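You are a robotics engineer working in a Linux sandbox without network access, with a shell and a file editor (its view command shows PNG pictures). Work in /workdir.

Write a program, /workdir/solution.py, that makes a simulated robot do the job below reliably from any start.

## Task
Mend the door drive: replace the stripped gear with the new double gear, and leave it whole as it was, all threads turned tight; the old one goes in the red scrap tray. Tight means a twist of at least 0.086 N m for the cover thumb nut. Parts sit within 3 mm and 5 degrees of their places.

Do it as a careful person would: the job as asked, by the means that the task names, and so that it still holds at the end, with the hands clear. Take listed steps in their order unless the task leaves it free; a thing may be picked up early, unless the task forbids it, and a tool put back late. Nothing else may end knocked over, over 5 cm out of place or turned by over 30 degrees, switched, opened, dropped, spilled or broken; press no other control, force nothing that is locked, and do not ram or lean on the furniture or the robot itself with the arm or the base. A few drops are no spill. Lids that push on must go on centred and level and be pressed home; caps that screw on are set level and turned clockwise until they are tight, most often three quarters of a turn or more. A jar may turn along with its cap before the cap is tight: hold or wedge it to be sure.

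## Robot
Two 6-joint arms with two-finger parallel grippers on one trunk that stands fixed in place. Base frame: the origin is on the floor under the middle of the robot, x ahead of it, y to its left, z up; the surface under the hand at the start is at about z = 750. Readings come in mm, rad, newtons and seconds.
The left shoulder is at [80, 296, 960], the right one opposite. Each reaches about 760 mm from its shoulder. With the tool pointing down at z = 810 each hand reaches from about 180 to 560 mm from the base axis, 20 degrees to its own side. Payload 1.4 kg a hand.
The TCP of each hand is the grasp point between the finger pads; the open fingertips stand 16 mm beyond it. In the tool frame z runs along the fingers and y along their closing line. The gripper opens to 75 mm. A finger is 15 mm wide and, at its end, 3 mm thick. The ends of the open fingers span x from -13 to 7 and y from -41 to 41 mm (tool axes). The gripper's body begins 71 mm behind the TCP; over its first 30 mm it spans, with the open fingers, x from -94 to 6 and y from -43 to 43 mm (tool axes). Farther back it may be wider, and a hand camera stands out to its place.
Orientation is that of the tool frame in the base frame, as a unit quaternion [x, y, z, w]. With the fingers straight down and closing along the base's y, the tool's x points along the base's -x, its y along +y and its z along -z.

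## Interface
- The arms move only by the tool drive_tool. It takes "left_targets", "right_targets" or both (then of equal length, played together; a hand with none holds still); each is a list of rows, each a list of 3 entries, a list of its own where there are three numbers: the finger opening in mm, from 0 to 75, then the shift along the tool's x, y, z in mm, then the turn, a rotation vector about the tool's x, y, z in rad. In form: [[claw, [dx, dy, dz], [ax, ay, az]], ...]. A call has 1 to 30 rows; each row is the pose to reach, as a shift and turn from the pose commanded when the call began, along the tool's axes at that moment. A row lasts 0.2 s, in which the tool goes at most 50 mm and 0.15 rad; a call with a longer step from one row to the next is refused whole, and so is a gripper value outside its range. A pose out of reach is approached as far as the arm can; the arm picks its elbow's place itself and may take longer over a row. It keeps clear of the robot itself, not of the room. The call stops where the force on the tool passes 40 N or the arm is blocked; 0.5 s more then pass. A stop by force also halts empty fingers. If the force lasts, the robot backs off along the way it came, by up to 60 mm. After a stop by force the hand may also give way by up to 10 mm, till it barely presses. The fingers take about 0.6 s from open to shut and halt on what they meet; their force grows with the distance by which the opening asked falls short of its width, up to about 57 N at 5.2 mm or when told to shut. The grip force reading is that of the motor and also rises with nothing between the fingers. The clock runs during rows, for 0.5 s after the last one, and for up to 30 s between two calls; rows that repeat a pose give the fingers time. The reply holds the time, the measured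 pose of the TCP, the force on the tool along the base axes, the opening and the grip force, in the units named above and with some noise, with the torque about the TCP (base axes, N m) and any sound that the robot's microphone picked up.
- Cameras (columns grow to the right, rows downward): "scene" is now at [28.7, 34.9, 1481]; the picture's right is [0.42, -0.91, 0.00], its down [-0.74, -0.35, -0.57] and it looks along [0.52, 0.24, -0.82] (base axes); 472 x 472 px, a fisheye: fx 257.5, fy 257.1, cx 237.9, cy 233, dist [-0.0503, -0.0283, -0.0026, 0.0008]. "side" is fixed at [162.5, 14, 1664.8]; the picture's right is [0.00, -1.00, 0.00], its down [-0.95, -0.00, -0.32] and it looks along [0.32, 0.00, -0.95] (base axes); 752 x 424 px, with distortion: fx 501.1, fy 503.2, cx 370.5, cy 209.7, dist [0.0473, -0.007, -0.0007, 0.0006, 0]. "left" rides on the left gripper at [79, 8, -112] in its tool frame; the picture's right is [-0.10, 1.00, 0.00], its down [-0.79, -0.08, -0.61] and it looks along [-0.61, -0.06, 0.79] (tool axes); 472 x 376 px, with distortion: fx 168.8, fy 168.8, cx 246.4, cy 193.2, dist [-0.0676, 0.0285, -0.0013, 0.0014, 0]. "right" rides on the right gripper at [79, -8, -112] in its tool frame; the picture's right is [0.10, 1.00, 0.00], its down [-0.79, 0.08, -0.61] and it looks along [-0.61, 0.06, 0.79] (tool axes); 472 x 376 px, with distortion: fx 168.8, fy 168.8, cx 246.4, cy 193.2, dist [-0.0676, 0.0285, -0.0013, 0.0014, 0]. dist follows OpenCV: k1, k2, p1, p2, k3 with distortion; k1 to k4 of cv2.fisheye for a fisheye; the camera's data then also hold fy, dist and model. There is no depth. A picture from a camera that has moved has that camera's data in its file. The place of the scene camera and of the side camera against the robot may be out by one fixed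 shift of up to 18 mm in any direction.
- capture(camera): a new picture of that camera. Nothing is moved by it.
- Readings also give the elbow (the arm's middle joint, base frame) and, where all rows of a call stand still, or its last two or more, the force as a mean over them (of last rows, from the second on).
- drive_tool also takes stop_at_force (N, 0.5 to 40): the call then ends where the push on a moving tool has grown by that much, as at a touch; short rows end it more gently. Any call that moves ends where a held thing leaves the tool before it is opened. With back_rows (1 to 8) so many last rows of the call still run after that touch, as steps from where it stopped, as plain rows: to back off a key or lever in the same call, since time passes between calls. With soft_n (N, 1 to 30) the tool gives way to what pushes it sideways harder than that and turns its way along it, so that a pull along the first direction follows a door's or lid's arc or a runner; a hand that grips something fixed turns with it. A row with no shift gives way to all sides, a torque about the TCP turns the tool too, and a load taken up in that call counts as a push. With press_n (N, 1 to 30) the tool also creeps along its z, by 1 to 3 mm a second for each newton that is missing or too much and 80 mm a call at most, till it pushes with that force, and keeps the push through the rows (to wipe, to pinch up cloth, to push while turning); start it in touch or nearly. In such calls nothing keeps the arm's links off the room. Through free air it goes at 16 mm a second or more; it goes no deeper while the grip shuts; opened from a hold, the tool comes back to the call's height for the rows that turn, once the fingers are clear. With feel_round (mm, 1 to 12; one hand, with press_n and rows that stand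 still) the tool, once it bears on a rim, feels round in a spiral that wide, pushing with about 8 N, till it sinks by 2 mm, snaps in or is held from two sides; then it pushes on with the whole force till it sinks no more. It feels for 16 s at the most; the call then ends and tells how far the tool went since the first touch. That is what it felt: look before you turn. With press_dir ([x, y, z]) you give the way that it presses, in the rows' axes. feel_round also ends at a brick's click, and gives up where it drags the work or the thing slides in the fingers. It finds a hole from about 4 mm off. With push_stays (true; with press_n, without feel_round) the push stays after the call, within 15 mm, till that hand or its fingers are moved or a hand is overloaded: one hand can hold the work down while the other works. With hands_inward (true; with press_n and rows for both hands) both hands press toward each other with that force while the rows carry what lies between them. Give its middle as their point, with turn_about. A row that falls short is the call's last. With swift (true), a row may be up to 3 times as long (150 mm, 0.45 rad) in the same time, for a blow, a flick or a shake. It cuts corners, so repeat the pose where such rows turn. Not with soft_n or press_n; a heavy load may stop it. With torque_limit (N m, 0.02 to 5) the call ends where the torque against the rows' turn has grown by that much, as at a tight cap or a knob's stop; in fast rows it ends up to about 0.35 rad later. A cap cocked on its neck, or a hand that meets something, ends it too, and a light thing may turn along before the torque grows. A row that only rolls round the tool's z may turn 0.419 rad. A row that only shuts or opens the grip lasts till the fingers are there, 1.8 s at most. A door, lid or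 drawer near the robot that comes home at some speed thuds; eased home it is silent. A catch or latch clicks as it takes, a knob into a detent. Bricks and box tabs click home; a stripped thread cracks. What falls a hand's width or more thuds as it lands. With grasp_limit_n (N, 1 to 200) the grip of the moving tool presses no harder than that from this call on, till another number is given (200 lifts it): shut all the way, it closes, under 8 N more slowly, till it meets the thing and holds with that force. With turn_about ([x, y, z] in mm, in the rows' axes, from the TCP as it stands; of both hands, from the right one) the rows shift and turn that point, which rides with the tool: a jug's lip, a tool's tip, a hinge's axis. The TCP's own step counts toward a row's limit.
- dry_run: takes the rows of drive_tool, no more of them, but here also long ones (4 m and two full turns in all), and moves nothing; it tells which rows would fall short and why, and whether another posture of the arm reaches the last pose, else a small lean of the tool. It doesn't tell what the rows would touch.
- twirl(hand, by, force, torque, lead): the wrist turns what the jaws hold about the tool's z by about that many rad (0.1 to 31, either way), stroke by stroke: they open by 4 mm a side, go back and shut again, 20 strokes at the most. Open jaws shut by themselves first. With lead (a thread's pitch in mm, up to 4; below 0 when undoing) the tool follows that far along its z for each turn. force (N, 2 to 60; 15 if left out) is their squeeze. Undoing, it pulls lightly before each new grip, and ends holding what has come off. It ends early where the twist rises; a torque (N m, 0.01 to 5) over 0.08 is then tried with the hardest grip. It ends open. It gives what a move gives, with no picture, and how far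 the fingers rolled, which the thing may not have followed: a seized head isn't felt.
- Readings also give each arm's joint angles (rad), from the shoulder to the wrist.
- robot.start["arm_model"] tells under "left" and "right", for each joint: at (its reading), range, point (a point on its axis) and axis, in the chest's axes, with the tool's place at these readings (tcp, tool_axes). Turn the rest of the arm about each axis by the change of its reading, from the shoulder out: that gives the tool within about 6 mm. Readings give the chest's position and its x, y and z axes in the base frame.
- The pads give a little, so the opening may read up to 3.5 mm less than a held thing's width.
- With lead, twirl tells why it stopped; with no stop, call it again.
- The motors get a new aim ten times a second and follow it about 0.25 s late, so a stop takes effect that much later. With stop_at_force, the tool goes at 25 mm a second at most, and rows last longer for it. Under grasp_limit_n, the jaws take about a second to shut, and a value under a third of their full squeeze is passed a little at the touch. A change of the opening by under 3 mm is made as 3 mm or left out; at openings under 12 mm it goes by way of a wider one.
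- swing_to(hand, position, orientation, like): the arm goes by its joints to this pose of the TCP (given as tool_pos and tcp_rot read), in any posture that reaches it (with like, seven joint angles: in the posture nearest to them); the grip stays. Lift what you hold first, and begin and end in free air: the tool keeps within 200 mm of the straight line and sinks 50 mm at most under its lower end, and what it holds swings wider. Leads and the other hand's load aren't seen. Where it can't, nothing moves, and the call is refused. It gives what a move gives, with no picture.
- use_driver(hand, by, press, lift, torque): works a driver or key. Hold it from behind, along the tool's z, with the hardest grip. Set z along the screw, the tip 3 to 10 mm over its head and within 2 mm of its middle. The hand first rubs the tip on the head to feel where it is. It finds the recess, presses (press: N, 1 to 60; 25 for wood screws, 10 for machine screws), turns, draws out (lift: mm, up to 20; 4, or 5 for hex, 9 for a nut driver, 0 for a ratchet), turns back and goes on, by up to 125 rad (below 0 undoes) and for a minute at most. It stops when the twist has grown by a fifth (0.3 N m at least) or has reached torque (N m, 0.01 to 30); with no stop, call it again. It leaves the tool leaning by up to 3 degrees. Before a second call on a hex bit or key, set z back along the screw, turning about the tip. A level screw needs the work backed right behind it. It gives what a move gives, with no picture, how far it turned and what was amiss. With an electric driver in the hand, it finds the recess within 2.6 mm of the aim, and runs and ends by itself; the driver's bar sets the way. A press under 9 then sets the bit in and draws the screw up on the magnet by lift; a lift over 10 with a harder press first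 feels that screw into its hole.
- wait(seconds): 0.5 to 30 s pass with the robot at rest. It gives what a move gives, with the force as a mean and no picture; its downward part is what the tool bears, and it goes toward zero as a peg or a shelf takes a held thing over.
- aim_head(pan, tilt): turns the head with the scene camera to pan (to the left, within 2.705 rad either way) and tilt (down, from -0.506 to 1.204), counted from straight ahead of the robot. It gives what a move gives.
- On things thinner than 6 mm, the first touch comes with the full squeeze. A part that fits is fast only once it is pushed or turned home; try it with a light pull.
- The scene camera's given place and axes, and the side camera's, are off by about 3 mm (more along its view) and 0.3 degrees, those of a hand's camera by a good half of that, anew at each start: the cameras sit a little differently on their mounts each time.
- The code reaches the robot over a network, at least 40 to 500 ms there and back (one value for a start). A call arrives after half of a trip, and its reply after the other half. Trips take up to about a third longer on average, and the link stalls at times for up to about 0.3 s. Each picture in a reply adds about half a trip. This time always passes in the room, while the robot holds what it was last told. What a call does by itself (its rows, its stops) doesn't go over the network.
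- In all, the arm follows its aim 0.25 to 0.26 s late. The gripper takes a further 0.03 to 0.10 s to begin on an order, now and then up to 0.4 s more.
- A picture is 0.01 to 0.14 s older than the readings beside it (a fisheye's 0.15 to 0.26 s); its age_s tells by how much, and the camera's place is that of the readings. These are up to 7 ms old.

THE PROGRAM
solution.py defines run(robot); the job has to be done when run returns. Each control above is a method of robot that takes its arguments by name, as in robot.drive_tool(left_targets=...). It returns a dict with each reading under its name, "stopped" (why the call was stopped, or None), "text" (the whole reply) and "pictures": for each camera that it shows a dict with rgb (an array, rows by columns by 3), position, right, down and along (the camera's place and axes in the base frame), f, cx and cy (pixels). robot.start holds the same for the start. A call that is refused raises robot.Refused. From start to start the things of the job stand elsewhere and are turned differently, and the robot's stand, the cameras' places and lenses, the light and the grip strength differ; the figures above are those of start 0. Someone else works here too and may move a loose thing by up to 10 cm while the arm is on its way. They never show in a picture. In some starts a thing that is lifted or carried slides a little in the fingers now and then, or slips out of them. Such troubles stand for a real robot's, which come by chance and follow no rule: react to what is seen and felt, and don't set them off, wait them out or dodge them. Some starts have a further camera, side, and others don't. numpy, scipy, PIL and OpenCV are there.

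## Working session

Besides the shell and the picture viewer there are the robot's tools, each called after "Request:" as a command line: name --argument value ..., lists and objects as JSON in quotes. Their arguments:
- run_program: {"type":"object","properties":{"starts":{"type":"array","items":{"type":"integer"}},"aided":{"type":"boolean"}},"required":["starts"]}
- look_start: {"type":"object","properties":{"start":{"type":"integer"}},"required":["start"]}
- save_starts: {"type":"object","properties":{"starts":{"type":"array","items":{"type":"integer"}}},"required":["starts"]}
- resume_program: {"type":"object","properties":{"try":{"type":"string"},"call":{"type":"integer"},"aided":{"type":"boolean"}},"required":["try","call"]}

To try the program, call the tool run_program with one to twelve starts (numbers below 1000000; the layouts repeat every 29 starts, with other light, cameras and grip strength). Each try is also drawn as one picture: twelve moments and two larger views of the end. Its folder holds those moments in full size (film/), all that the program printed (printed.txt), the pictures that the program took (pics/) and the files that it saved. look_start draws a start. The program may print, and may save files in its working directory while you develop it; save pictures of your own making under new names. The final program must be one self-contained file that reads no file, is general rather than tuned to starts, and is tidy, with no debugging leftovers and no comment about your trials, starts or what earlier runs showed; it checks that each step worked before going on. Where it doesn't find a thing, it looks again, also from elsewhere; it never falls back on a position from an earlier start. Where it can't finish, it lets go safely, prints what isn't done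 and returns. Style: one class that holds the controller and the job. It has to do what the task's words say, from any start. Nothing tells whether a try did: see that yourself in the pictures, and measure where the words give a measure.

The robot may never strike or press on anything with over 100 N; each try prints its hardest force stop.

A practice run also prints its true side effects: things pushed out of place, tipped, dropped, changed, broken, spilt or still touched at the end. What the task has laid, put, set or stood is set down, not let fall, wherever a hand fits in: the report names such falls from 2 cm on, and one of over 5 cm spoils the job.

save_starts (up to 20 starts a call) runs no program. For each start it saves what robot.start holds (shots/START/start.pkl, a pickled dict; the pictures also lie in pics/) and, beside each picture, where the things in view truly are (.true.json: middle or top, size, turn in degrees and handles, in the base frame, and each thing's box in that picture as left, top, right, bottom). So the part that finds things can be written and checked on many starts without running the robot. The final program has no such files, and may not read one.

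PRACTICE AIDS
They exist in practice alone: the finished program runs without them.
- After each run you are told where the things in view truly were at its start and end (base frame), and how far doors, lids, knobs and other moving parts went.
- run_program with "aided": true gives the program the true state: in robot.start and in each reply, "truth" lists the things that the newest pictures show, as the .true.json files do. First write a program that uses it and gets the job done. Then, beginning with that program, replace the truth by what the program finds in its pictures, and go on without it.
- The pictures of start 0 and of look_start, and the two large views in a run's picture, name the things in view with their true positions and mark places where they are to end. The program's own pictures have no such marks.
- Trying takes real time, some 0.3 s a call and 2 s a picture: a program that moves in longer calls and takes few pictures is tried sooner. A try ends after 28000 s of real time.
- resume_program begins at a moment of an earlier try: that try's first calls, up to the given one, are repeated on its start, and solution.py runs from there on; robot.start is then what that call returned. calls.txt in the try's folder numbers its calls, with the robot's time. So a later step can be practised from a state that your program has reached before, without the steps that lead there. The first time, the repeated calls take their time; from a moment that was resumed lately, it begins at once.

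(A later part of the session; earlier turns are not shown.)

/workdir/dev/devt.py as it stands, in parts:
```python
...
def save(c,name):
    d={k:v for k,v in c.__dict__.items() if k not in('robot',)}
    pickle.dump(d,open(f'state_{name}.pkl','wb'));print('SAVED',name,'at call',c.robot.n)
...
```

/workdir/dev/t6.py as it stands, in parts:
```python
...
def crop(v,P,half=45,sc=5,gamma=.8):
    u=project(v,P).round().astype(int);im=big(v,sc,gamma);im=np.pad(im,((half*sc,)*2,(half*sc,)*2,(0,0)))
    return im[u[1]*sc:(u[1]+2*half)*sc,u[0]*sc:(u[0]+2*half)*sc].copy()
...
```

View /workdir/v/ends.png

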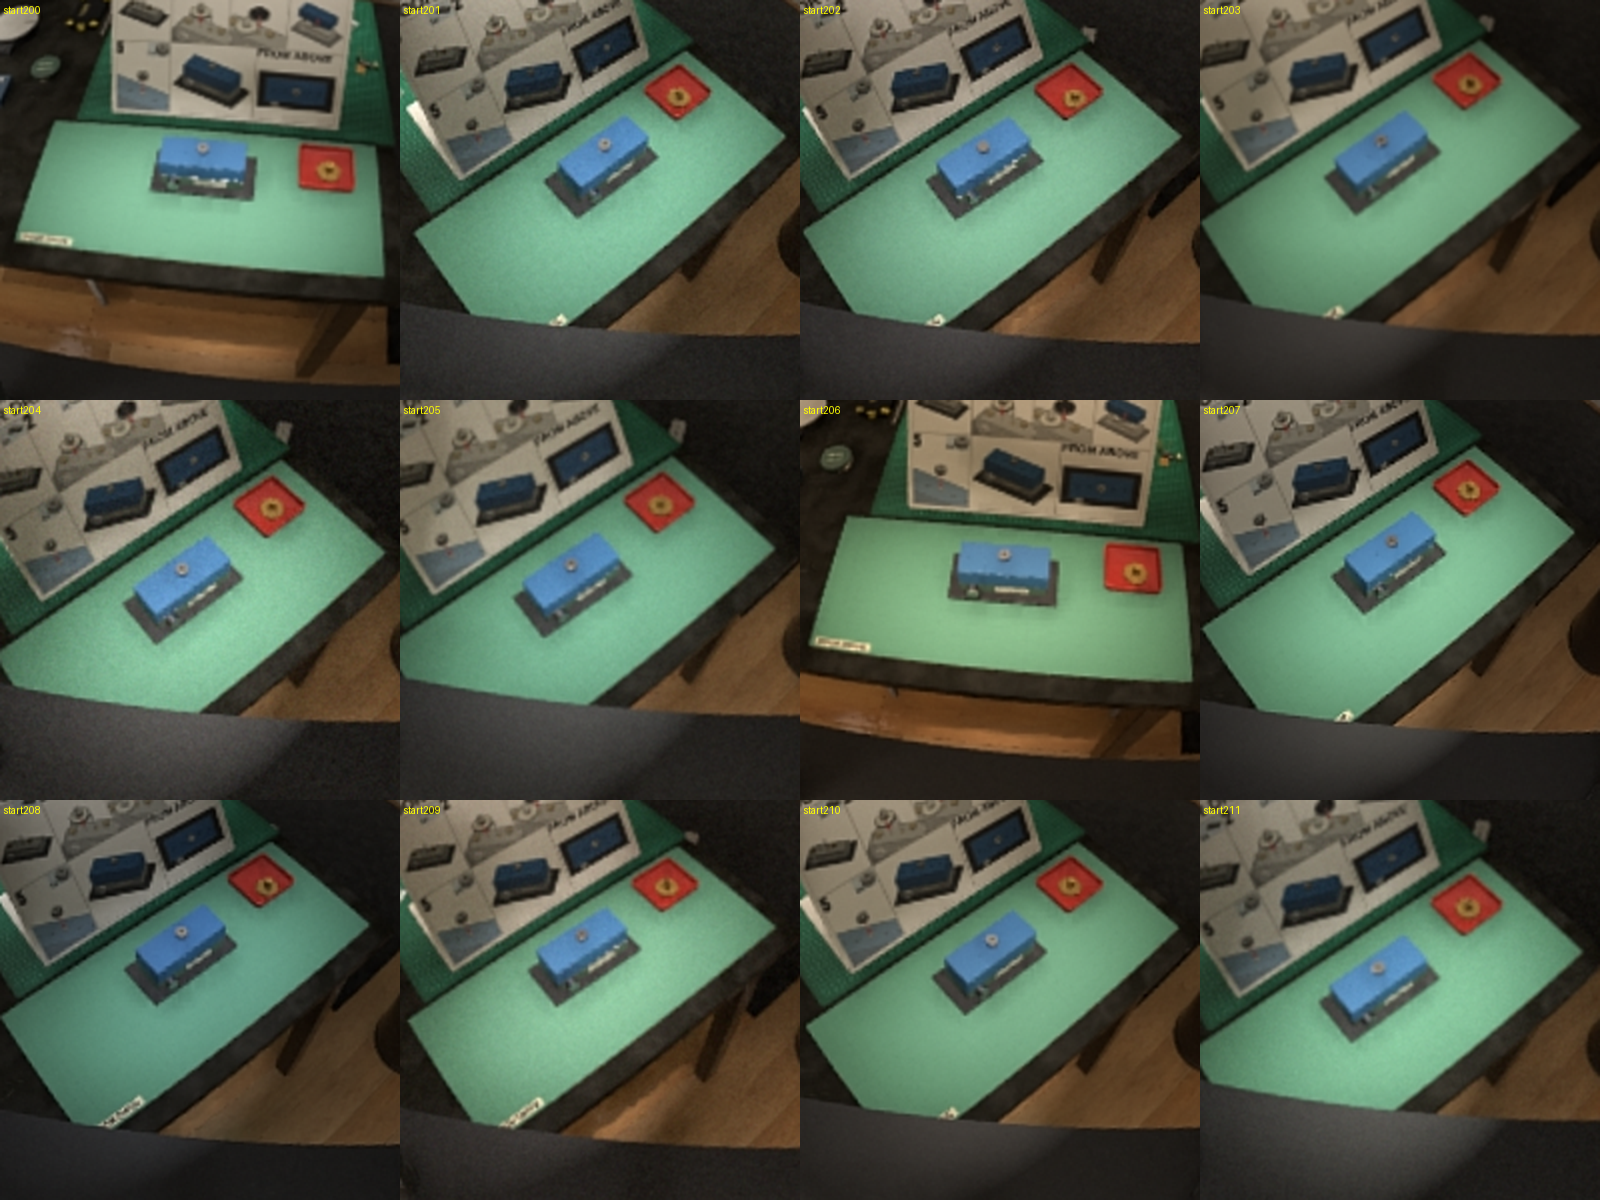

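Request:
run_program --starts '[212,213,214,215,216,217,218,219,220,221,222,223]' --aided false

```text
start 212: the program ran to its end; ended at 795 s after 471 calls; force stops 0; side effects: none; picture: runs/028_start212/film.png
truly, at the start (base frame, mm): double gear middle [348.0, 51.0, 770.0], turned 151.0 degrees; drive cover middle [442.0, 74.0, 808.0], turned -45.0 degrees; cover thumb nut middle [442.0, 74.0, 831.0], turned -45.0 degrees; red scrap tray top [610.0, -48.0, 762.0], turned -45.0 degrees; door drive middle [442.0, 74.0, 796.0], turned -45.0 degrees; drive board middle [421.0, 53.0, 754.0], turned -45.0 degrees; drive leaflet middle [615.0, 219.0, 886.0], turned -45.0 degrees; scrap tray middle [610.0, -48.0, 767.0], turned -45.0 degrees; polish tin lid middle [350.0, 499.0, 766.0], turned -45.0 degrees; polish tin middle [350.0, 499.0, 759.0], turned -45.0 degrees; tester switch middle [221.0, 510.0, 777.0], slid to 0.0 (shut 0.0, open 12.0); lamp tester middle [222.0, 533.0, 764.0], turned -45.0 degrees; battery lid middle [201.0, 545.0, 773.0], turned to -0.0 degrees (shut 0.0, open 115.0)
truly, at the end (base frame, mm): double gear middle [415.0, 98.0, 806.0], turned 148.0 degrees; drive cover middle [432.0, 80.0, 808.0], turned -45.0 degrees; cover thumb nut middle [432.0, 80.0, 831.0], turned 169.0 degrees; stripped gear middle [598.0, -50.0, 774.0], turned -83.0 degrees; red scrap tray top [613.0, -47.0, 762.0], turned -45.0 degrees; lamp tester middle [222.0, 533.0, 764.0], turned -45.0 degrees; battery lid middle [201.0, 545.0, 773.0], turned to -0.0 degrees (shut 0.0, open 115.0); polish tin lid middle [350.0, 499.0, 766.0], turned -45.0 degrees; polish tin middle [350.0, 499.0, 759.0], turned -45.0 degrees; model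 bonnet middle [103.0, 605.0, 754.0], turned -45.0 degrees; turntable plate middle [354.0, 686.0, 780.0], turned to 0.0 degrees (shut 0.0, open 360.0); rechargeable cell middle [186.0, 698.0, 757.0], turned -45.0 degrees; turntable middle [344.0, 677.0, 763.0], turned -45.0 degrees; door drive middle [432.0, 80.0, 796.0], turned -45.0 degrees; rechargeable cell middle [172.0, 712.0, 757.0], turned -45.0 degrees; lid middle [148.0, 736.0, 792.0], turned -45.0 degrees
truly, parts that move: tester switch slides from 0 (shut) to 12 (open) mm: 0 at the start, 0 to 0 on the way, 0 at the end; battery lid turns from 0 (shut) to 115 (open) degrees: -0 at the start, -0 to -0 on the way, -0 at the end; bit case lid turns from 0 (shut) to 125 (open) degrees: -0 at the start, -0 to -0 on the way, -0 at the end; turntable plate turns from 0 (shut) to 360 (open) degrees: 0 at the start, 0 to 0 on the way, 0 at the end; tweezer leg turns from 0 (shut) to 2 (open) degrees: -0 at the start, -0 to -0 on the way, -0 at the end
Done: find the drive.
Done: take off the nut.
Done: take off the cover.
Done: take out the output gear.
Done: take out the stripped gear.
Done: fit the new gear.
Done: fit the output gear.
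Done: fit the cover.
The nut took 6.2 turns, against 6.0 to undo it, and 0.24 N m.
Done: screw the nut tight.
Done: put the stripped gear in the tray.

start 213: the program ran to its end; ended at 804 s after 432 calls; force stops 0; side effects: none; picture: runs/028_start213/film.png
truly, at the start (base frame, mm): double gear middle [330.0, -10.0, 770.0], turned 168.0 degrees; drive cover middle [407.0, 39.0, 808.0], turned -45.0 degrees; cover thumb nut middle [407.0, 39.0, 831.0], turned -45.0 degrees; red scrap tray top [574.0, -83.0, 762.0], turned -45.0 degrees; door drive middle [407.0, 39.0, 796.0], turned -45.0 degrees; drive board middle [385.0, 18.0, 754.0], turned -45.0 degrees; drive leaflet middle [580.0, 184.0, 886.0], turned -45.0 degrees; scrap tray middle [574.0, -83.0, 767.0], turned -45.0 degrees; polish tin lid middle [314.0, 463.0, 766.0], turned -45.0 degrees; polish tin middle [314.0, 463.0, 759.0], turned -45.0 degrees; tester switch middle [186.0, 474.0, 777.0], slid to 0.0 (shut 0.0, open 12.0); console screw bag middle [522.0, 433.0, 755.0]; lamp tester middle [187.0, 498.0, 764.0], turned -45.0 degrees; craft mat middle [672.0, 248.0, 751.0], turned -45.0 degrees
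truly, at the end (base frame, mm): double gear middle [387.0, 59.0, 806.0], turned 167.0 degrees; drive cover middle [405.0, 42.0, 808.0], turned -46.0 degrees; cover thumb nut middle [405.0, 41.0, 831.0], turned 140.0 degrees; stripped gear middle [570.0, -87.0, 774.0], turned -91.0 degrees; red scrap tray top [574.0, -83.0, 762.0], turned -45.0 degrees; tester switch middle [186.0, 474.0, 777.0], slid to 0.0 (shut 0.0, open 12.0); polish tin lid middle [314.0, 463.0, 766.0], turned -45.0 degrees; polish tin middle [314.0, 463.0, 759.0], turned -45.0 degrees; lamp tester middle [187.0, 498.0, 764.0], turned -45.0 degrees; battery lid middle [165.0, 510.0, 773.0], turned to -0.0 degrees (shut 0.0, open 115.0); model bonnet middle [68.0, 570.0, 754.0], turned -45.0 degrees; turntable plate middle [318.0, 651.0, 780.0], turned to 0.0 degrees (shut 0.0, open 360.0); turntable middle [309.0, 641.0, 763.0], turned -45.0 degrees; console screw bag middle [522.0, 433.0, 755.0]; rechargeable cell middle [151.0, 662.0, 757.0], turned -45.0 degrees; bit case lid middle [479.0, 569.0, 768.0], turned to -0.0 degrees (shut 0.0, open 125.0)
truly, parts that move: tester switch slides from 0 (shut) to 12 (open) mm: 0 at the start, 0 to 0 on the way, 0 at the end; battery lid turns from 0 (shut) to 115 (open) degrees: -0 at the start, -0 to -0 on the way, -0 at the end; turntable plate turns from 0 (shut) to 360 (open) degrees: 0 at the start, 0 to 0 on the way, 0 at the end; bit case lid turns from 0 (shut) to 125 (open) degrees: -0 at the start, -0 to -0 on the way, -0 at the end; tweezer leg turns from 0 (shut) to 2 (open) degrees: -0 at the start, -0 to -0 on the way, -0 at the end
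Done: find the drive.
Done: take off the nut.
Done: take off the cover.
Done: take out the output gear.
Done: take out the stripped gear.
Done: fit the new gear.
Done: fit the output gear.
Done: fit the cover.
The nut took 6.2 turns, against 6.0 to undo it, and 0.24 N m.
Done: screw the nut tight.
Done: put the stripped gear in the tray.

start 214: the program ran to its end; ended at 898 s after 451 calls; force stops 0; side effects: none; picture: runs/028_start214/film.png
truly, at the start (base frame, mm): double gear middle [287.0, 270.0, 770.0], turned -138.0 degrees; drive cover middle [442.0, 74.0, 808.0], turned -45.0 degrees; cover thumb nut middle [442.0, 74.0, 831.0], turned -45.0 degrees; red scrap tray top [610.0, -48.0, 762.0], turned -45.0 degrees; door drive middle [442.0, 74.0, 796.0], turned -45.0 degrees; drive board middle [421.0, 53.0, 754.0], turned -45.0 degrees; drive leaflet middle [615.0, 219.0, 886.0], turned -45.0 degrees; polish tin lid middle [350.0, 499.0, 766.0], turned -45.0 degrees; polish tin middle [350.0, 499.0, 759.0], turned -45.0 degrees; tester switch middle [221.0, 510.0, 777.0], slid to 0.0 (shut 0.0, open 12.0); lamp tester middle [222.0, 534.0, 764.0], turned -45.0 degrees; scrap tray middle [610.0, -48.0, 767.0], turned -45.0 degrees; battery lid middle [200.0, 545.0, 773.0], turned to -0.0 degrees (shut 0.0, open 115.0); craft mat middle [707.0, 283.0, 751.0], turned -45.0 degrees
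truly, at the end (base frame, mm): double gear middle [415.0, 99.0, 806.0], turned -139.0 degrees; drive cover middle [432.0, 81.0, 808.0], turned -46.0 degrees; cover thumb nut middle [432.0, 81.0, 831.0], turned 168.0 degrees; stripped gear middle [283.0, 101.0, 770.0], turned -45.0 degrees; red scrap tray top [610.0, -48.0, 762.0], turned -45.0 degrees; lamp tester middle [222.0, 534.0, 764.0], turned -45.0 degrees; battery lid middle [200.0, 545.0, 773.0], turned to -0.0 degrees (shut 0.0, open 115.0); polish tin lid middle [350.0, 499.0, 766.0], turned -45.0 degrees; polish tin middle [350.0, 499.0, 759.0], turned -45.0 degrees; model bonnet middle [103.0, 605.0, 754.0], turned -45.0 degrees; turntable plate middle [353.0, 686.0, 780.0], turned to 0.0 degrees (shut 0.0, open 360.0); rechargeable cell middle [186.0, 698.0, 757.0], turned -45.0 degrees; turntable middle [344.0, 677.0, 763.0], turned -45.0 degrees; door drive middle [432.0, 81.0, 796.0], turned -46.0 degrees; rechargeable cell middle [172.0, 712.0, 757.0], turned -45.0 degrees; lid middle [147.0, 736.0, 792.0], turned -45.0 degrees
truly, parts that move: tester switch slides from 0 (shut) to 12 (open) mm: 0 at the start, 0 to 0 on the way, 0 at the end; battery lid turns from 0 (shut) to 115 (open) degrees: -0 at the start, -0 to -0 on the way, -0 at the end; turntable key slides from 0 (shut) to 2 (open) mm: -0 at the start, -0 to -0 on the way, -0 at the end; turntable plate turns from 0 (shut) to 360 (open) degrees: 0 at the start, 0 to 0 on the way, 0 at the end; tweezer leg turns from 0 (shut) to 2 (open) degrees: -0 at the start, -0 to -0 on the way, -0 at the end
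Done: find the drive.
Done: take off the nut.
Done: take off the cover.
Done: take out the output gear.
Done: take out the stripped gear.
Done: fit the new gear.
Done: fit the output gear.
Done: fit the cover.
the nut slipped out of the fingers
Stopped: unsupported operand type(s) for +: 'NoneType' and 'float'.
Not done: screw the nut tight; put the stripped gear in the tray.

start 215: the program ran to its end; ended at 965 s after 520 calls; force stops 0; side effects: none; picture: runs/028_start215/film.png
truly, at the start (base frame, mm): double gear middle [268.0, 196.0, 770.0], turned -31.0 degrees; drive cover middle [442.0, 74.0, 808.0], turned -45.0 degrees; cover thumb nut middle [442.0, 74.0, 831.0], turned -45.0 degrees; red scrap tray top [610.0, -48.0, 762.0], turned -45.0 degrees; drive board middle [421.0, 53.0, 754.0], turned -45.0 degrees; door drive middle [442.0, 74.0, 796.0], turned -45.0 degrees; drive leaflet middle [615.0, 219.0, 886.0], turned -45.0 degrees; polish tin lid middle [350.0, 499.0, 766.0], turned -45.0 degrees; tester switch middle [221.0, 510.0, 777.0], slid to 0.0 (shut 0.0, open 12.0); polish tin middle [350.0, 499.0, 759.0], turned -45.0 degrees; scrap tray middle [610.0, -48.0, 767.0], turned -45.0 degrees; lamp tester middle [222.0, 534.0, 764.0], turned -45.0 degrees; battery lid middle [200.0, 545.0, 773.0], turned to -0.0 degrees (shut 0.0, open 115.0)
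truly, at the end (base frame, mm): double gear middle [422.0, 94.0, 806.0], turned -29.0 degrees; drive cover middle [440.0, 77.0, 808.0], turned -46.0 degrees; cover thumb nut middle [440.0, 76.0, 831.0], turned 79.0 degrees; stripped gear middle [598.0, -49.0, 774.0], turned -82.0 degrees; red scrap tray top [612.0, -47.0, 762.0], turned -45.0 degrees; lamp tester middle [222.0, 534.0, 764.0], turned -45.0 degrees; battery lid middle [200.0, 545.0, 773.0], turned to -0.0 degrees (shut 0.0, open 115.0); polish tin lid middle [350.0, 499.0, 766.0], turned -45.0 degrees; polish tin middle [350.0, 499.0, 759.0], turned -45.0 degrees; model bonnet middle [103.0, 605.0, 754.0], turned -45.0 degrees; turntable plate middle [353.0, 686.0, 780.0], turned to 0.0 degrees (shut 0.0, open 360.0); rechargeable cell middle [186.0, 698.0, 757.0], turned -45.0 degrees; turntable middle [344.0, 677.0, 763.0], turned -45.0 degrees; rechargeable cell middle [172.0, 712.0, 757.0], turned -45.0 degrees; door drive middle [440.0, 76.0, 796.0], turned -46.0 degrees; lid middle [147.0, 736.0, 792.0], turned -45.0 degrees
truly, parts that move: tester switch slides from 0 (shut) to 12 (open) mm: 0 at the start, 0 to 0 on the way, 0 at the end; battery lid turns from 0 (shut) to 115 (open) degrees: -0 at the start, -0 to -0 on the way, -0 at the end; turntable key slides from 0 (shut) to 2 (open) mm: -0 at the start, -0 to -0 on the way, -0 at the end; turntable plate turns from 0 (shut) to 360 (open) degrees: 0 at the start, 0 to 0 on the way, 0 at the end; bit case lid turns from 0 (shut) to 125 (open) degrees: -0 at the start, -0 to -0 on the way, -0 at the end
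Done: find the drive.
Done: take off the nut.
Done: take off the cover.
Done: take out the output gear.
Done: take out the stripped gear.
Done: fit the new gear.
Done: fit the output gear.
Done: fit the cover.
The nut took 6.5 turns, against 6.0 to undo it, and 0.22 N m.
Done: screw the nut tight.
Done: put the stripped gear in the tray.

start 216: the program ran to its end; ended at 761 s after 441 calls; force stops 0; side effects: none; picture: runs/028_start216/film.png
truly, at the start (base frame, mm): double gear middle [418.0, 132.0, 770.0], turned 45.0 degrees; drive cover middle [442.0, 4.0, 808.0], turned -45.0 degrees; cover thumb nut middle [442.0, 4.0, 831.0], turned -45.0 degrees; red scrap tray top [610.0, -119.0, 762.0], turned -45.0 degrees; door drive middle [442.0, 4.0, 796.0], turned -45.0 degrees; drive board middle [421.0, -18.0, 754.0], turned -45.0 degrees; drive leaflet middle [615.0, 149.0, 886.0], turned -45.0 degrees; polish tin lid middle [350.0, 428.0, 766.0], turned -45.0 degrees; polish tin middle [350.0, 428.0, 759.0], turned -45.0 degrees; tester switch middle [221.0, 439.0, 777.0], slid to 0.0 (shut 0.0, open 12.0); lamp tester middle [222.0, 463.0, 764.0], turned -45.0 degrees; scrap tray middle [610.0, -119.0, 767.0], turned -45.0 degrees; battery lid middle [200.0, 474.0, 773.0], turned to -0.0 degrees (shut 0.0, open 115.0)
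truly, at the end (base frame, mm): double gear middle [421.0, 23.0, 806.0], turned 43.0 degrees; drive cover middle [438.0, 6.0, 808.0], turned -47.0 degrees; cover thumb nut middle [439.0, 5.0, 831.0], turned 153.0 degrees; stripped gear middle [605.0, -118.0, 774.0], turned -82.0 degrees; red scrap tray top [610.0, -118.0, 762.0], turned -45.0 degrees; tester switch middle [221.0, 439.0, 777.0], slid to 0.0 (shut 0.0, open 12.0); battery lid middle [200.0, 474.0, 773.0], turned to -0.0 degrees (shut 0.0, open 115.0); lamp tester middle [222.0, 463.0, 764.0], turned -45.0 degrees; polish tin lid middle [350.0, 428.0, 766.0], turned -45.0 degrees; polish tin middle [350.0, 428.0, 759.0], turned -45.0 degrees; turntable key middle [303.0, 565.0, 767.0], slid to -0.0 (shut 0.0, open 2.0); model bonnet middle [103.0, 535.0, 754.0], turned -45.0 degrees; rechargeable cell middle [186.0, 627.0, 757.0], turned -45.0 degrees; turntable plate middle [353.0, 615.0, 780.0], turned to 0.0 degrees (shut 0.0, open 360.0); turntable middle [344.0, 606.0, 763.0], turned -45.0 degrees; rechargeable cell middle [172.0, 641.0, 757.0], turned -45.0 degrees
truly, parts that move: tester switch slides from 0 (shut) to 12 (open) mm: 0 at the start, 0 to 0 on the way, 0 at the end; battery lid turns from 0 (shut) to 115 (open) degrees: -0 at the start, -0 to -0 on the way, -0 at the end; turntable key slides from 0 (shut) to 2 (open) mm: -0 at the start, -0 to -0 on the way, -0 at the end; turntable plate turns from 0 (shut) to 360 (open) degrees: 0 at the start, 0 to 0 on the way, 0 at the end; tweezer leg turns from 0 (shut) to 2 (open) degrees: -0 at the start, -0 to -0 on the way, -0 at the end
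Done: find the drive.
Done: take off the nut.
Done: take off the cover.
Done: take out the output gear.
Done: take out the stripped gear.
Done: fit the new gear.
Done: fit the output gear.
Done: fit the cover.
The nut took 6.2 turns, against 6.0 to undo it, and 0.29 N m.
Done: screw the nut tight.
Done: put the stripped gear in the tray.

start 217: the program ran to its end; ended at 753 s after 402 calls; force stops 0; side effects: none; picture: runs/028_start217/film.png
truly, at the start (base frame, mm): double gear middle [384.0, 183.0, 770.0], turned -137.0 degrees; drive cover middle [442.0, 4.0, 808.0], turned -45.0 degrees; cover thumb nut middle [442.0, 4.0, 831.0], turned -45.0 degrees; red scrap tray top [610.0, -119.0, 762.0], turned -45.0 degrees; drive board middle [421.0, -18.0, 754.0], turned -45.0 degrees; door drive middle [442.0, 4.0, 796.0], turned -45.0 degrees; drive leaflet middle [615.0, 148.0, 886.0], turned -45.0 degrees; polish tin lid middle [350.0, 428.0, 766.0], turned -45.0 degrees; polish tin middle [350.0, 428.0, 759.0], turned -45.0 degrees; tester switch middle [221.0, 439.0, 777.0], slid to 0.0 (shut 0.0, open 12.0); lamp tester middle [222.0, 463.0, 764.0], turned -45.0 degrees; scrap tray middle [610.0, -119.0, 767.0], turned -45.0 degrees; battery lid middle [201.0, 474.0, 773.0], turned to -0.0 degrees (shut 0.0, open 115.0)
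truly, at the end (base frame, mm): double gear middle [420.0, 24.0, 806.0], turned -136.0 degrees; drive cover middle [438.0, 7.0, 808.0], turned -45.0 degrees; cover thumb nut middle [438.0, 6.0, 831.0], turned 174.0 degrees; stripped gear middle [599.0, -128.0, 774.0], turned -83.0 degrees; red scrap tray top [610.0, -119.0, 762.0], turned -45.0 degrees; tester switch middle [221.0, 439.0, 777.0], slid to 0.0 (shut 0.0, open 12.0); battery lid middle [201.0, 474.0, 773.0], turned to -0.0 degrees (shut 0.0, open 115.0); lamp tester middle [222.0, 463.0, 764.0], turned -45.0 degrees; polish tin lid middle [350.0, 428.0, 766.0], turned -45.0 degrees; polish tin middle [350.0, 428.0, 759.0], turned -45.0 degrees; model bonnet middle [103.0, 535.0, 754.0], turned -45.0 degrees; rechargeable cell middle [186.0, 627.0, 757.0], turned -45.0 degrees; turntable plate middle [354.0, 615.0, 780.0], turned to 0.0 degrees (shut 0.0, open 360.0); turntable middle [344.0, 606.0, 763.0], turned -45.0 degrees; rechargeable cell middle [172.0, 641.0, 757.0], turned -45.0 degrees; lid middle [148.0, 665.0, 792.0], turned -45.0 degrees
truly, parts that move: tester switch slides from 0 (shut) to 12 (open) mm: 0 at the start, 0 to 0 on the way, 0 at the end; battery lid turns from 0 (shut) to 115 (open) degrees: -0 at the start, -0 to -0 on the way, -0 at the end; turntable key slides from 0 (shut) to 2 (open) mm: -0 at the start, -0 to -0 on the way, -0 at the end; turntable plate turns from 0 (shut) to 360 (open) degrees: 0 at the start, 0 to 0 on the way, 0 at the end; bit case lid turns from 0 (shut) to 125 (open) degrees: -0 at the start, -0 to -0 on the way, -0 at the end; tweezer leg turns from 0 (shut) to 2 (open) degrees: -0 at the start, -0 to -0 on the way, -0 at the end
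Done: find the drive.
Done: take off the nut.
Done: take off the cover.
Done: take out the output gear.
Done: take out the stripped gear.
Done: fit the new gear.
Done: fit the output gear.
Done: fit the cover.
The nut took 6.1 turns, against 6.0 to undo it, and 0.24 N m.
Done: screw the nut tight.
Done: put the stripped gear in the tray.

start 218: the program ran to its end; ended at 857 s after 498 calls; force stops 0; side effects: none; picture: runs/028_start218/film.png
truly, at the start (base frame, mm): double gear middle [311.0, 188.0, 770.0], turned 84.0 degrees; drive cover middle [477.0, 39.0, 808.0], turned -45.0 degrees; cover thumb nut middle [477.0, 39.0, 831.0], turned -45.0 degrees; red scrap tray top [645.0, -83.0, 762.0], turned -45.0 degrees; door drive middle [477.0, 39.0, 796.0], turned -45.0 degrees; drive board middle [456.0, 18.0, 754.0], turned -45.0 degrees; polish tin lid middle [385.0, 463.0, 766.0], turned -45.0 degrees; drive leaflet middle [650.0, 184.0, 886.0], turned -45.0 degrees; polish tin middle [385.0, 463.0, 759.0], turned -45.0 degrees; tester switch middle [257.0, 474.0, 777.0], slid to 0.0 (shut 0.0, open 12.0); lamp tester middle [258.0, 498.0, 764.0], turned -45.0 degrees; battery lid middle [236.0, 510.0, 773.0], turned to -0.0 degrees (shut 0.0, open 115.0); scrap tray middle [645.0, -83.0, 767.0], turned -45.0 degrees
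truly, at the end (base frame, mm): double gear middle [459.0, 58.0, 806.0], turned 83.0 degrees; drive cover middle [477.0, 41.0, 808.0], turned -45.0 degrees; cover thumb nut middle [477.0, 40.0, 831.0], turned -83.0 degrees; stripped gear middle [640.0, -81.0, 774.0], turned -80.0 degrees; red scrap tray top [648.0, -82.0, 762.0], turned -45.0 degrees; tester switch middle [257.0, 474.0, 777.0], slid to 0.0 (shut 0.0, open 12.0); battery lid middle [236.0, 510.0, 773.0], turned to -0.0 degrees (shut 0.0, open 115.0); lamp tester middle [258.0, 498.0, 764.0], turned -45.0 degrees; polish tin lid middle [385.0, 463.0, 766.0], turned -45.0 degrees; polish tin middle [385.0, 463.0, 759.0], turned -45.0 degrees; model bonnet middle [139.0, 570.0, 754.0], turned -45.0 degrees; rechargeable cell middle [222.0, 662.0, 757.0], turned -45.0 degrees; rechargeable cell middle [208.0, 676.0, 757.0], turned -45.0 degrees; model roof panel middle [82.0, 646.0, 758.0], turned -45.0 degrees; turntable plate middle [389.0, 651.0, 780.0], turned to 0.0 degrees (shut 0.0, open 360.0); lid middle [183.0, 701.0, 792.0], turned -45.0 degrees
truly, parts that move: tester switch slides from 0 (shut) to 12 (open) mm: 0 at the start, 0 to 0 on the way, 0 at the end; battery lid turns from 0 (shut) to 115 (open) degrees: -0 at the start, -0 to -0 on the way, -0 at the end; turntable key slides from 0 (shut) to 2 (open) mm: -0 at the start, -0 to -0 on the way, -0 at the end; turntable plate turns from 0 (shut) to 360 (open) degrees: 0 at the start, 0 to 0 on the way, 0 at the end; tweezer leg turns from 0 (shut) to 2 (open) degrees: -0 at the start, -0 to -0 on the way, -0 at the end
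Done: find the drive.
Done: take off the nut.
Done: take off the cover.
Done: take out the output gear.
Done: take out the stripped gear.
Done: fit the new gear.
Done: fit the output gear.
Done: fit the cover.
The nut took 6.4 turns, against 6.5 to undo it, and 0.22 N m.
Done: screw the nut tight.
Done: put the stripped gear in the tray.

start 219: the program ran to its end; ended at 864 s after 484 calls; force stops 0; side effects: none; picture: runs/028_start219/film.png
truly, at the start (base frame, mm): double gear middle [602.0, 88.0, 770.0], turned -123.0 degrees; drive cover middle [515.0, 90.0, 808.0], turned -90.0 degrees; cover thumb nut middle [515.0, 90.0, 831.0], turned -90.0 degrees; red scrap tray top [547.0, -115.0, 762.0], turned -90.0 degrees; drive board middle [485.0, 90.0, 754.0], turned -90.0 degrees; door drive middle [515.0, 90.0, 796.0], turned -90.0 degrees; scrap tray middle [547.0, -115.0, 767.0], turned -90.0 degrees
truly, at the end (base frame, mm): double gear middle [516.0, 115.0, 806.0], turned -158.0 degrees; drive cover middle [515.0, 91.0, 808.0], turned -91.0 degrees; cover thumb nut middle [515.0, 91.0, 831.0], turned -97.0 degrees; stripped gear middle [540.0, -121.0, 774.0], turned -105.0 degrees; red scrap tray top [547.0, -115.0, 762.0], turned -90.0 degrees; drive board middle [485.0, 90.0, 754.0], turned -90.0 degrees; door drive middle [515.0, 91.0, 796.0], turned -91.0 degrees
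truly, parts that move: tester switch slides from 0 (shut) to 12 (open) mm: 0 at the start, 0 to 0 on the way, 0 at the end; battery lid turns from 0 (shut) to 115 (open) degrees: -0 at the start, -0 to -0 on the way, -0 at the end; tweezer leg turns from 0 (shut) to 2 (open) degrees: -0 at the start, -0 to -0 on the way, -0 at the end; turntable key slides from 0 (shut) to 2 (open) mm: -0 at the start, -0 to -0 on the way, -0 at the end
Done: find the drive.
Done: take off the nut.
Done: take off the cover.
Done: take out the output gear.
Done: take out the stripped gear.
Done: fit the new gear.
Done: fit the output gear.
Done: fit the cover.
The nut took 6.2 turns, against 6.6 to undo it, and 0.30 N m.
Done: screw the nut tight.
Done: put the stripped gear in the tray.

start 220: the program ran to its end; ended at 818 s after 454 calls; force stops 0; side effects: none; picture: runs/028_start220/film.png
truly, at the start (base frame, mm): double gear middle [208.0, 160.0, 770.0], turned -30.0 degrees; drive cover middle [371.0, 74.0, 808.0], turned -45.0 degrees; cover thumb nut middle [371.0, 74.0, 831.0], turned -45.0 degrees; red scrap tray top [539.0, -48.0, 762.0], turned -45.0 degrees; drive leaflet middle [544.0, 219.0, 886.0], turned -45.0 degrees; door drive middle [371.0, 74.0, 796.0], turned -45.0 degrees; drive board middle [350.0, 53.0, 754.0], turned -45.0 degrees; scrap tray middle [539.0, -48.0, 767.0], turned -45.0 degrees; polish tin lid middle [279.0, 499.0, 766.0], turned -45.0 degrees; polish tin middle [279.0, 499.0, 759.0], turned -45.0 degrees; craft mat middle [636.0, 283.0, 751.0], turned -45.0 degrees; screwdriver middle [547.0, 489.0, 762.0], turned -6.0 degrees; battery lid middle [130.0, 545.0, 773.0], turned to -0.0 degrees (shut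 0.0, open 115.0); tweezer leg middle [478.0, 567.0, 756.0], turned to -0.0 degrees (shut 0.0, open 2.0); tweezers middle [489.0, 577.0, 751.0], turned 42.0 degrees
truly, at the end (base frame, mm): double gear middle [350.0, 95.0, 806.0], turned 3.0 degrees; drive cover middle [368.0, 77.0, 808.0], turned -45.0 degrees; cover thumb nut middle [368.0, 77.0, 831.0], turned -120.0 degrees; stripped gear middle [535.0, -50.0, 774.0], turned -82.0 degrees; red scrap tray top [539.0, -48.0, 762.0], turned -45.0 degrees; polish tin lid middle [279.0, 499.0, 766.0], turned -45.0 degrees; polish tin middle [279.0, 499.0, 759.0], turned -45.0 degrees; lamp tester middle [151.0, 533.0, 764.0], turned -45.0 degrees; battery lid middle [130.0, 545.0, 773.0], turned to -0.0 degrees (shut 0.0, open 115.0); model bonnet middle [32.0, 605.0, 754.0], turned -45.0 degrees; drive leaflet middle [544.0, 219.0, 886.0], turned -45.0 degrees; turntable plate middle [283.0, 686.0, 780.0], turned to 0.0 degrees (shut 0.0, open 360.0); door drive middle [368.0, 77.0, 796.0], turned -45.0 degrees; turntable middle [273.0, 677.0, 763.0], turned -45.0 degrees; drive board middle [350.0, 53.0, 754.0], turned -45.0 degrees; rechargeable cell middle [115.0, 698.0, 757.0], turned -45.0 degrees
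truly, parts that move: battery lid turns from 0 (shut) to 115 (open) degrees: -0 at the start, -0 to -0 on the way, -0 at the end; tweezer leg turns from 0 (shut) to 2 (open) degrees: -0 at the start, -0 to -0 on the way, -0 at the end; bit case lid turns from 0 (shut) to 125 (open) degrees: -0 at the start, -0 to -0 on the way, -0 at the end; turntable plate turns from 0 (shut) to 360 (open) degrees: 0 at the start, 0 to 0 on the way, 0 at the end; tester switch slides from 0 (shut) to 12 (open) mm: 0 at the start, 0 to 0 on the way, 0 at the end
Done: find the drive.
Done: take off the nut.
Done: take off the cover.
Done: take out the output gear.
Done: take out the stripped gear.
Done: fit the new gear.
Done: fit the output gear.
Done: fit the cover.
The nut took 6.2 turns, against 6.0 to undo it, and 0.25 N m.
Done: screw the nut tight.
Done: put the stripped gear in the tray.

start 221: the program ran to its end; ended at 1202 s after 626 calls; force stops 0; side effects: none; picture: runs/028_start221/film.png
truly, at the start (base frame, mm): double gear middle [542.0, 173.0, 770.0], turned 164.0 degrees; drive cover middle [477.0, 110.0, 808.0], turned -45.0 degrees; cover thumb nut middle [477.0, 110.0, 831.0], turned -45.0 degrees; red scrap tray top [645.0, -13.0, 762.0], turned -45.0 degrees; door drive middle [477.0, 110.0, 796.0], turned -45.0 degrees; drive board middle [456.0, 88.0, 754.0], turned -45.0 degrees; tester switch middle [257.0, 545.0, 777.0], slid to 0.0 (shut 0.0, open 12.0); polish tin lid middle [385.0, 534.0, 766.0], turned -45.0 degrees; polish tin middle [385.0, 534.0, 759.0], turned -45.0 degrees; drive leaflet middle [650.0, 254.0, 886.0], turned -45.0 degrees; lamp tester middle [258.0, 569.0, 764.0], turned -45.0 degrees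; battery lid middle [236.0, 580.0, 773.0], turned to -0.0 degrees (shut 0.0, open 115.0); scrap tray middle [645.0, -13.0, 767.0], turned -45.0 degrees
truly, at the end (base frame, mm): double gear middle [446.0, 130.0, 806.0], turned 156.0 degrees; drive cover middle [465.0, 113.0, 808.0], turned -45.0 degrees; cover thumb nut middle [464.0, 112.0, 831.0], turned 17.0 degrees; stripped gear middle [635.0, -14.0, 774.0], turned -80.0 degrees; red scrap tray top [648.0, -11.0, 762.0], turned -45.0 degrees; battery lid middle [236.0, 580.0, 773.0], turned to -0.0 degrees (shut 0.0, open 115.0); lamp tester middle [258.0, 569.0, 764.0], turned -45.0 degrees; polish tin lid middle [385.0, 534.0, 766.0], turned -45.0 degrees; model bonnet middle [139.0, 641.0, 754.0], turned -45.0 degrees; door drive middle [464.0, 112.0, 796.0], turned -45.0 degrees; rechargeable cell middle [222.0, 733.0, 757.0], turned -45.0 degrees; drive board middle [456.0, 89.0, 754.0], turned -45.0 degrees; model roof panel middle [82.0, 717.0, 758.0], turned -45.0 degrees; turntable plate middle [389.0, 721.0, 780.0], turned to 0.0 degrees (shut 0.0, open 360.0); rechargeable cell middle [208.0, 747.0, 757.0], turned -45.0 degrees; lid middle [183.0, 771.0, 792.0], turned -45.0 degrees
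truly, parts that move: tester switch slides from 0 (shut) to 12 (open) mm: 0 at the start, 0 to 0 on the way, 0 at the end; battery lid turns from 0 (shut) to 115 (open) degrees: -0 at the start, -0 to -0 on the way, -0 at the end; turntable key slides from 0 (shut) to 2 (open) mm: -0 at the start, -0 to -0 on the way, -0 at the end; turntable plate turns from 0 (shut) to 360 (open) degrees: 0 at the start, 0 to 0 on the way, 0 at the end
Done: find the drive.
Done: take off the nut.
Done: take off the cover.
Done: take out the output gear.
Done: take out the stripped gear.
Done: fit the new gear.
Done: fit the output gear.
Done: fit the cover.
The nut took 6.7 turns, against 6.0 to undo it, and 0.22 N m.
Done: screw the nut tight.
the old gear slipped out of the fingers
Done: put the stripped gear in the tray.

start 222: the program ran to its end; ended at 739 s after 394 calls; force stops 0; side effects: none; picture: runs/028_start222/film.png
truly, at the start (base frame, mm): double gear middle [412.0, 202.0, 770.0], turned 9.0 degrees; drive cover middle [415.0, -10.0, 808.0], turned -90.0 degrees; cover thumb nut middle [415.0, -10.0, 831.0], turned -90.0 degrees; red scrap tray top [447.0, -215.0, 762.0], turned -90.0 degrees; door drive middle [415.0, -10.0, 796.0], turned -90.0 degrees; drive board middle [385.0, -10.0, 754.0], turned -90.0 degrees; scrap tray middle [447.0, -215.0, 767.0], turned -90.0 degrees; drive leaflet middle [640.0, -30.0, 886.0], turned -90.0 degrees
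truly, at the end (base frame, mm): double gear middle [413.0, 16.0, 806.0], turned 8.0 degrees; drive cover middle [413.0, -9.0, 808.0], turned -90.0 degrees; cover thumb nut middle [413.0, -9.0, 831.0], turned 96.0 degrees; stripped gear middle [438.0, -219.0, 774.0], turned -135.0 degrees; red scrap tray top [447.0, -215.0, 762.0], turned -90.0 degrees; scrap tray middle [447.0, -215.0, 767.0], turned -90.0 degrees; tester switch middle [567.0, 454.0, 777.0], slid to 0.0 (shut 0.0, open 12.0); battery lid middle [577.0, 493.0, 773.0], turned to -0.0 degrees (shut 0.0, open 115.0); lamp tester middle [584.0, 470.0, 764.0], turned -90.0 degrees; drive board middle [385.0, -10.0, 754.0], turned -90.0 degrees; door drive middle [413.0, -9.0, 796.0], turned -90.0 degrees
truly, parts that move: tester switch slides from 0 (shut) to 12 (open) mm: 0 at the start, 0 to 0 on the way, 0 at the end; battery lid turns from 0 (shut) to 115 (open) degrees: -0 at the start, -0 to -0 on the way, -0 at the end
Done: find the drive.
Done: take off the nut.
Done: take off the cover.
Done: take out the output gear.
Done: take out the stripped gear.
Done: fit the new gear.
Done: fit the output gear.
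Done: fit the cover.
The nut took 6.2 turns, against 6.0 to undo it, and 0.24 N m.
Done: screw the nut tight.
Done: put the stripped gear in the tray.

start 223: the program ran to its end; ended at 865 s after 475 calls; force stops 1, the hardest at 40 N; side effects: none; picture: runs/028_start223/film.png
truly, at the start (base frame, mm): double gear middle [204.0, 183.0, 770.0], turned 73.0 degrees; drive cover middle [371.0, 74.0, 808.0], turned -45.0 degrees; cover thumb nut middle [371.0, 74.0, 831.0], turned -45.0 degrees; red scrap tray top [539.0, -48.0, 762.0], turned -45.0 degrees; drive board middle [350.0, 53.0, 754.0], turned -45.0 degrees; door drive middle [371.0, 74.0, 796.0], turned -45.0 degrees; drive leaflet middle [544.0, 219.0, 886.0], turned -45.0 degrees; scrap tray middle [539.0, -48.0, 767.0], turned -45.0 degrees; polish tin lid middle [279.0, 499.0, 766.0], turned -45.0 degrees; polish tin middle [279.0, 499.0, 759.0], turned -45.0 degrees; tester switch middle [150.0, 510.0, 777.0], slid to 0.0 (shut 0.0, open 12.0); craft mat middle [636.0, 283.0, 751.0], turned -45.0 degrees; lamp tester middle [151.0, 533.0, 764.0], turned -45.0 degrees; battery lid middle [130.0, 545.0, 773.0], turned to -0.0 degrees (shut 0.0, open 115.0)
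truly, at the end (base frame, mm): double gear middle [349.0, 95.0, 806.0], turned 92.0 degrees; drive cover middle [368.0, 77.0, 808.0], turned -45.0 degrees; cover thumb nut middle [367.0, 77.0, 831.0], turned 153.0 degrees; stripped gear middle [529.0, -48.0, 774.0], turned -52.0 degrees; red scrap tray top [539.0, -48.0, 762.0], turned -45.0 degrees; polish tin lid middle [279.0, 499.0, 766.0], turned -45.0 degrees; tester switch middle [150.0, 510.0, 777.0], slid to 0.0 (shut 0.0, open 12.0); polish tin middle [279.0, 499.0, 759.0], turned -45.0 degrees; lamp tester middle [151.0, 533.0, 764.0], turned -45.0 degrees; battery lid middle [130.0, 545.0, 773.0], turned to -0.0 degrees (shut 0.0, open 115.0); turntable key middle [232.0, 636.0, 767.0], slid to -0.0 (shut 0.0, open 2.0); drive leaflet middle [544.0, 219.0, 886.0], turned -45.0 degrees; turntable plate middle [283.0, 686.0, 780.0], turned to 0.0 degrees (shut 0.0, open 360.0); door drive middle [367.0, 77.0, 796.0], turned -45.0 degrees; model bonnet middle [32.0, 605.0, 754.0], turned -45.0 degrees; bit case lid middle [444.0, 604.0, 768.0], turned to -0.0 degrees (shut 0.0, open 125.0)
truly, parts that move: tester switch slides from 0 (shut) to 12 (open) mm: 0 at the start, 0 to 0 on the way, 0 at the end; battery lid turns from 0 (shut) to 115 (open) degrees: -0 at the start, -0 to -0 on the way, -0 at the end; turntable key slides from 0 (shut) to 2 (open) mm: -0 at the start, -0 to -0 on the way, -0 at the end; turntable plate turns from 0 (shut) to 360 (open) degrees: 0 at the start, 0 to 0 on the way, 0 at the end; bit case lid turns from 0 (shut) to 125 (open) degrees: -0 at the start, -0 to -0 on the way, -0 at the end; tweezer leg turns from 0 (shut) to 2 (open) degrees: -0 at the start, -0 to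 -0 on the way, -0 at the end
Done: find the drive.
Done: take off the nut.
Done: take off the cover.
Done: take out the output gear.
Done: take out the stripped gear.
Done: fit the new gear.
Done: fit the output gear.
Done: fit the cover.
The nut took 6.3 turns, against 6.0 to undo it, and 0.23 N m.
Done: screw the nut tight.
Done: put the stripped gear in the tray.
```

```bash
cd /workdir; tail -42 runs/028_start214/calls.txt | awk '{printf "%s:%s:%s ",$1,$2,$4}'; echo; ls runs/028_start214/pics | grep png | tail -14 | tr '\n' ' '; python - <<'E'
import glob
from PIL import Image,ImageDraw
fs=sorted(glob.glob('/workdir/runs/028_start214/pics/*.png'))[-9:]
M=Image.new('RGB',(3*472,3*376))
for i,f in enumerate(fs):
    t=Image.open(f).convert('RGB').crop((118,94,354,282)).resize((472,376),Image.LANCZOS)
    ImageDraw.Draw(t).text((4,4),f.split('/')[-1],fill='yellow');M.paste(t,(i%3*472,i//3*376))
M.save('/workdir/v/a.png')
E
```

```text
410:824.1:wait 411:825.5:wait 412:827.3:drive_tool 413:828.8:wait 414:830.1:wait 415:832.1:drive_tool 416:833.4:wait 417:834.9:wait 418:836.2:drive_tool 419:841.7:drive_tool 420:842.1:capture 421:844.8:drive_tool 422:845.2:capture 423:847.3:drive_tool 424:848.7:wait 425:850.1:wait 426:852.0:drive_tool 427:853.4:wait 428:854.8:wait 429:856.7:drive_tool 430:858.1:wait 431:859.5:wait 432:861.4:drive_tool 433:862.7:wait 434:864.0:wait 435:865.9:drive_tool 436:867.2:wait 437:868.6:wait 438:870.5:drive_tool 439:871.8:wait 440:873.4:wait 441:875.3:drive_tool 442:876.6:wait 443:878.0:wait 444:880.4:drive_tool 445:881.7:wait 446:883.0:wait 447:885.0:drive_tool 448:886.6:drive_tool 449:894.6:drive_tool 450:896.0:drive_tool 451:897.9:drive_tool 
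404_left.png 408_left.png 410_left.png 412_left.png 417_left.png 419_left.png 423_left.png 425_left.png 429_left.png 432_left.png 436_left.png 438_left.png 464_left.png 466_left.png 
```

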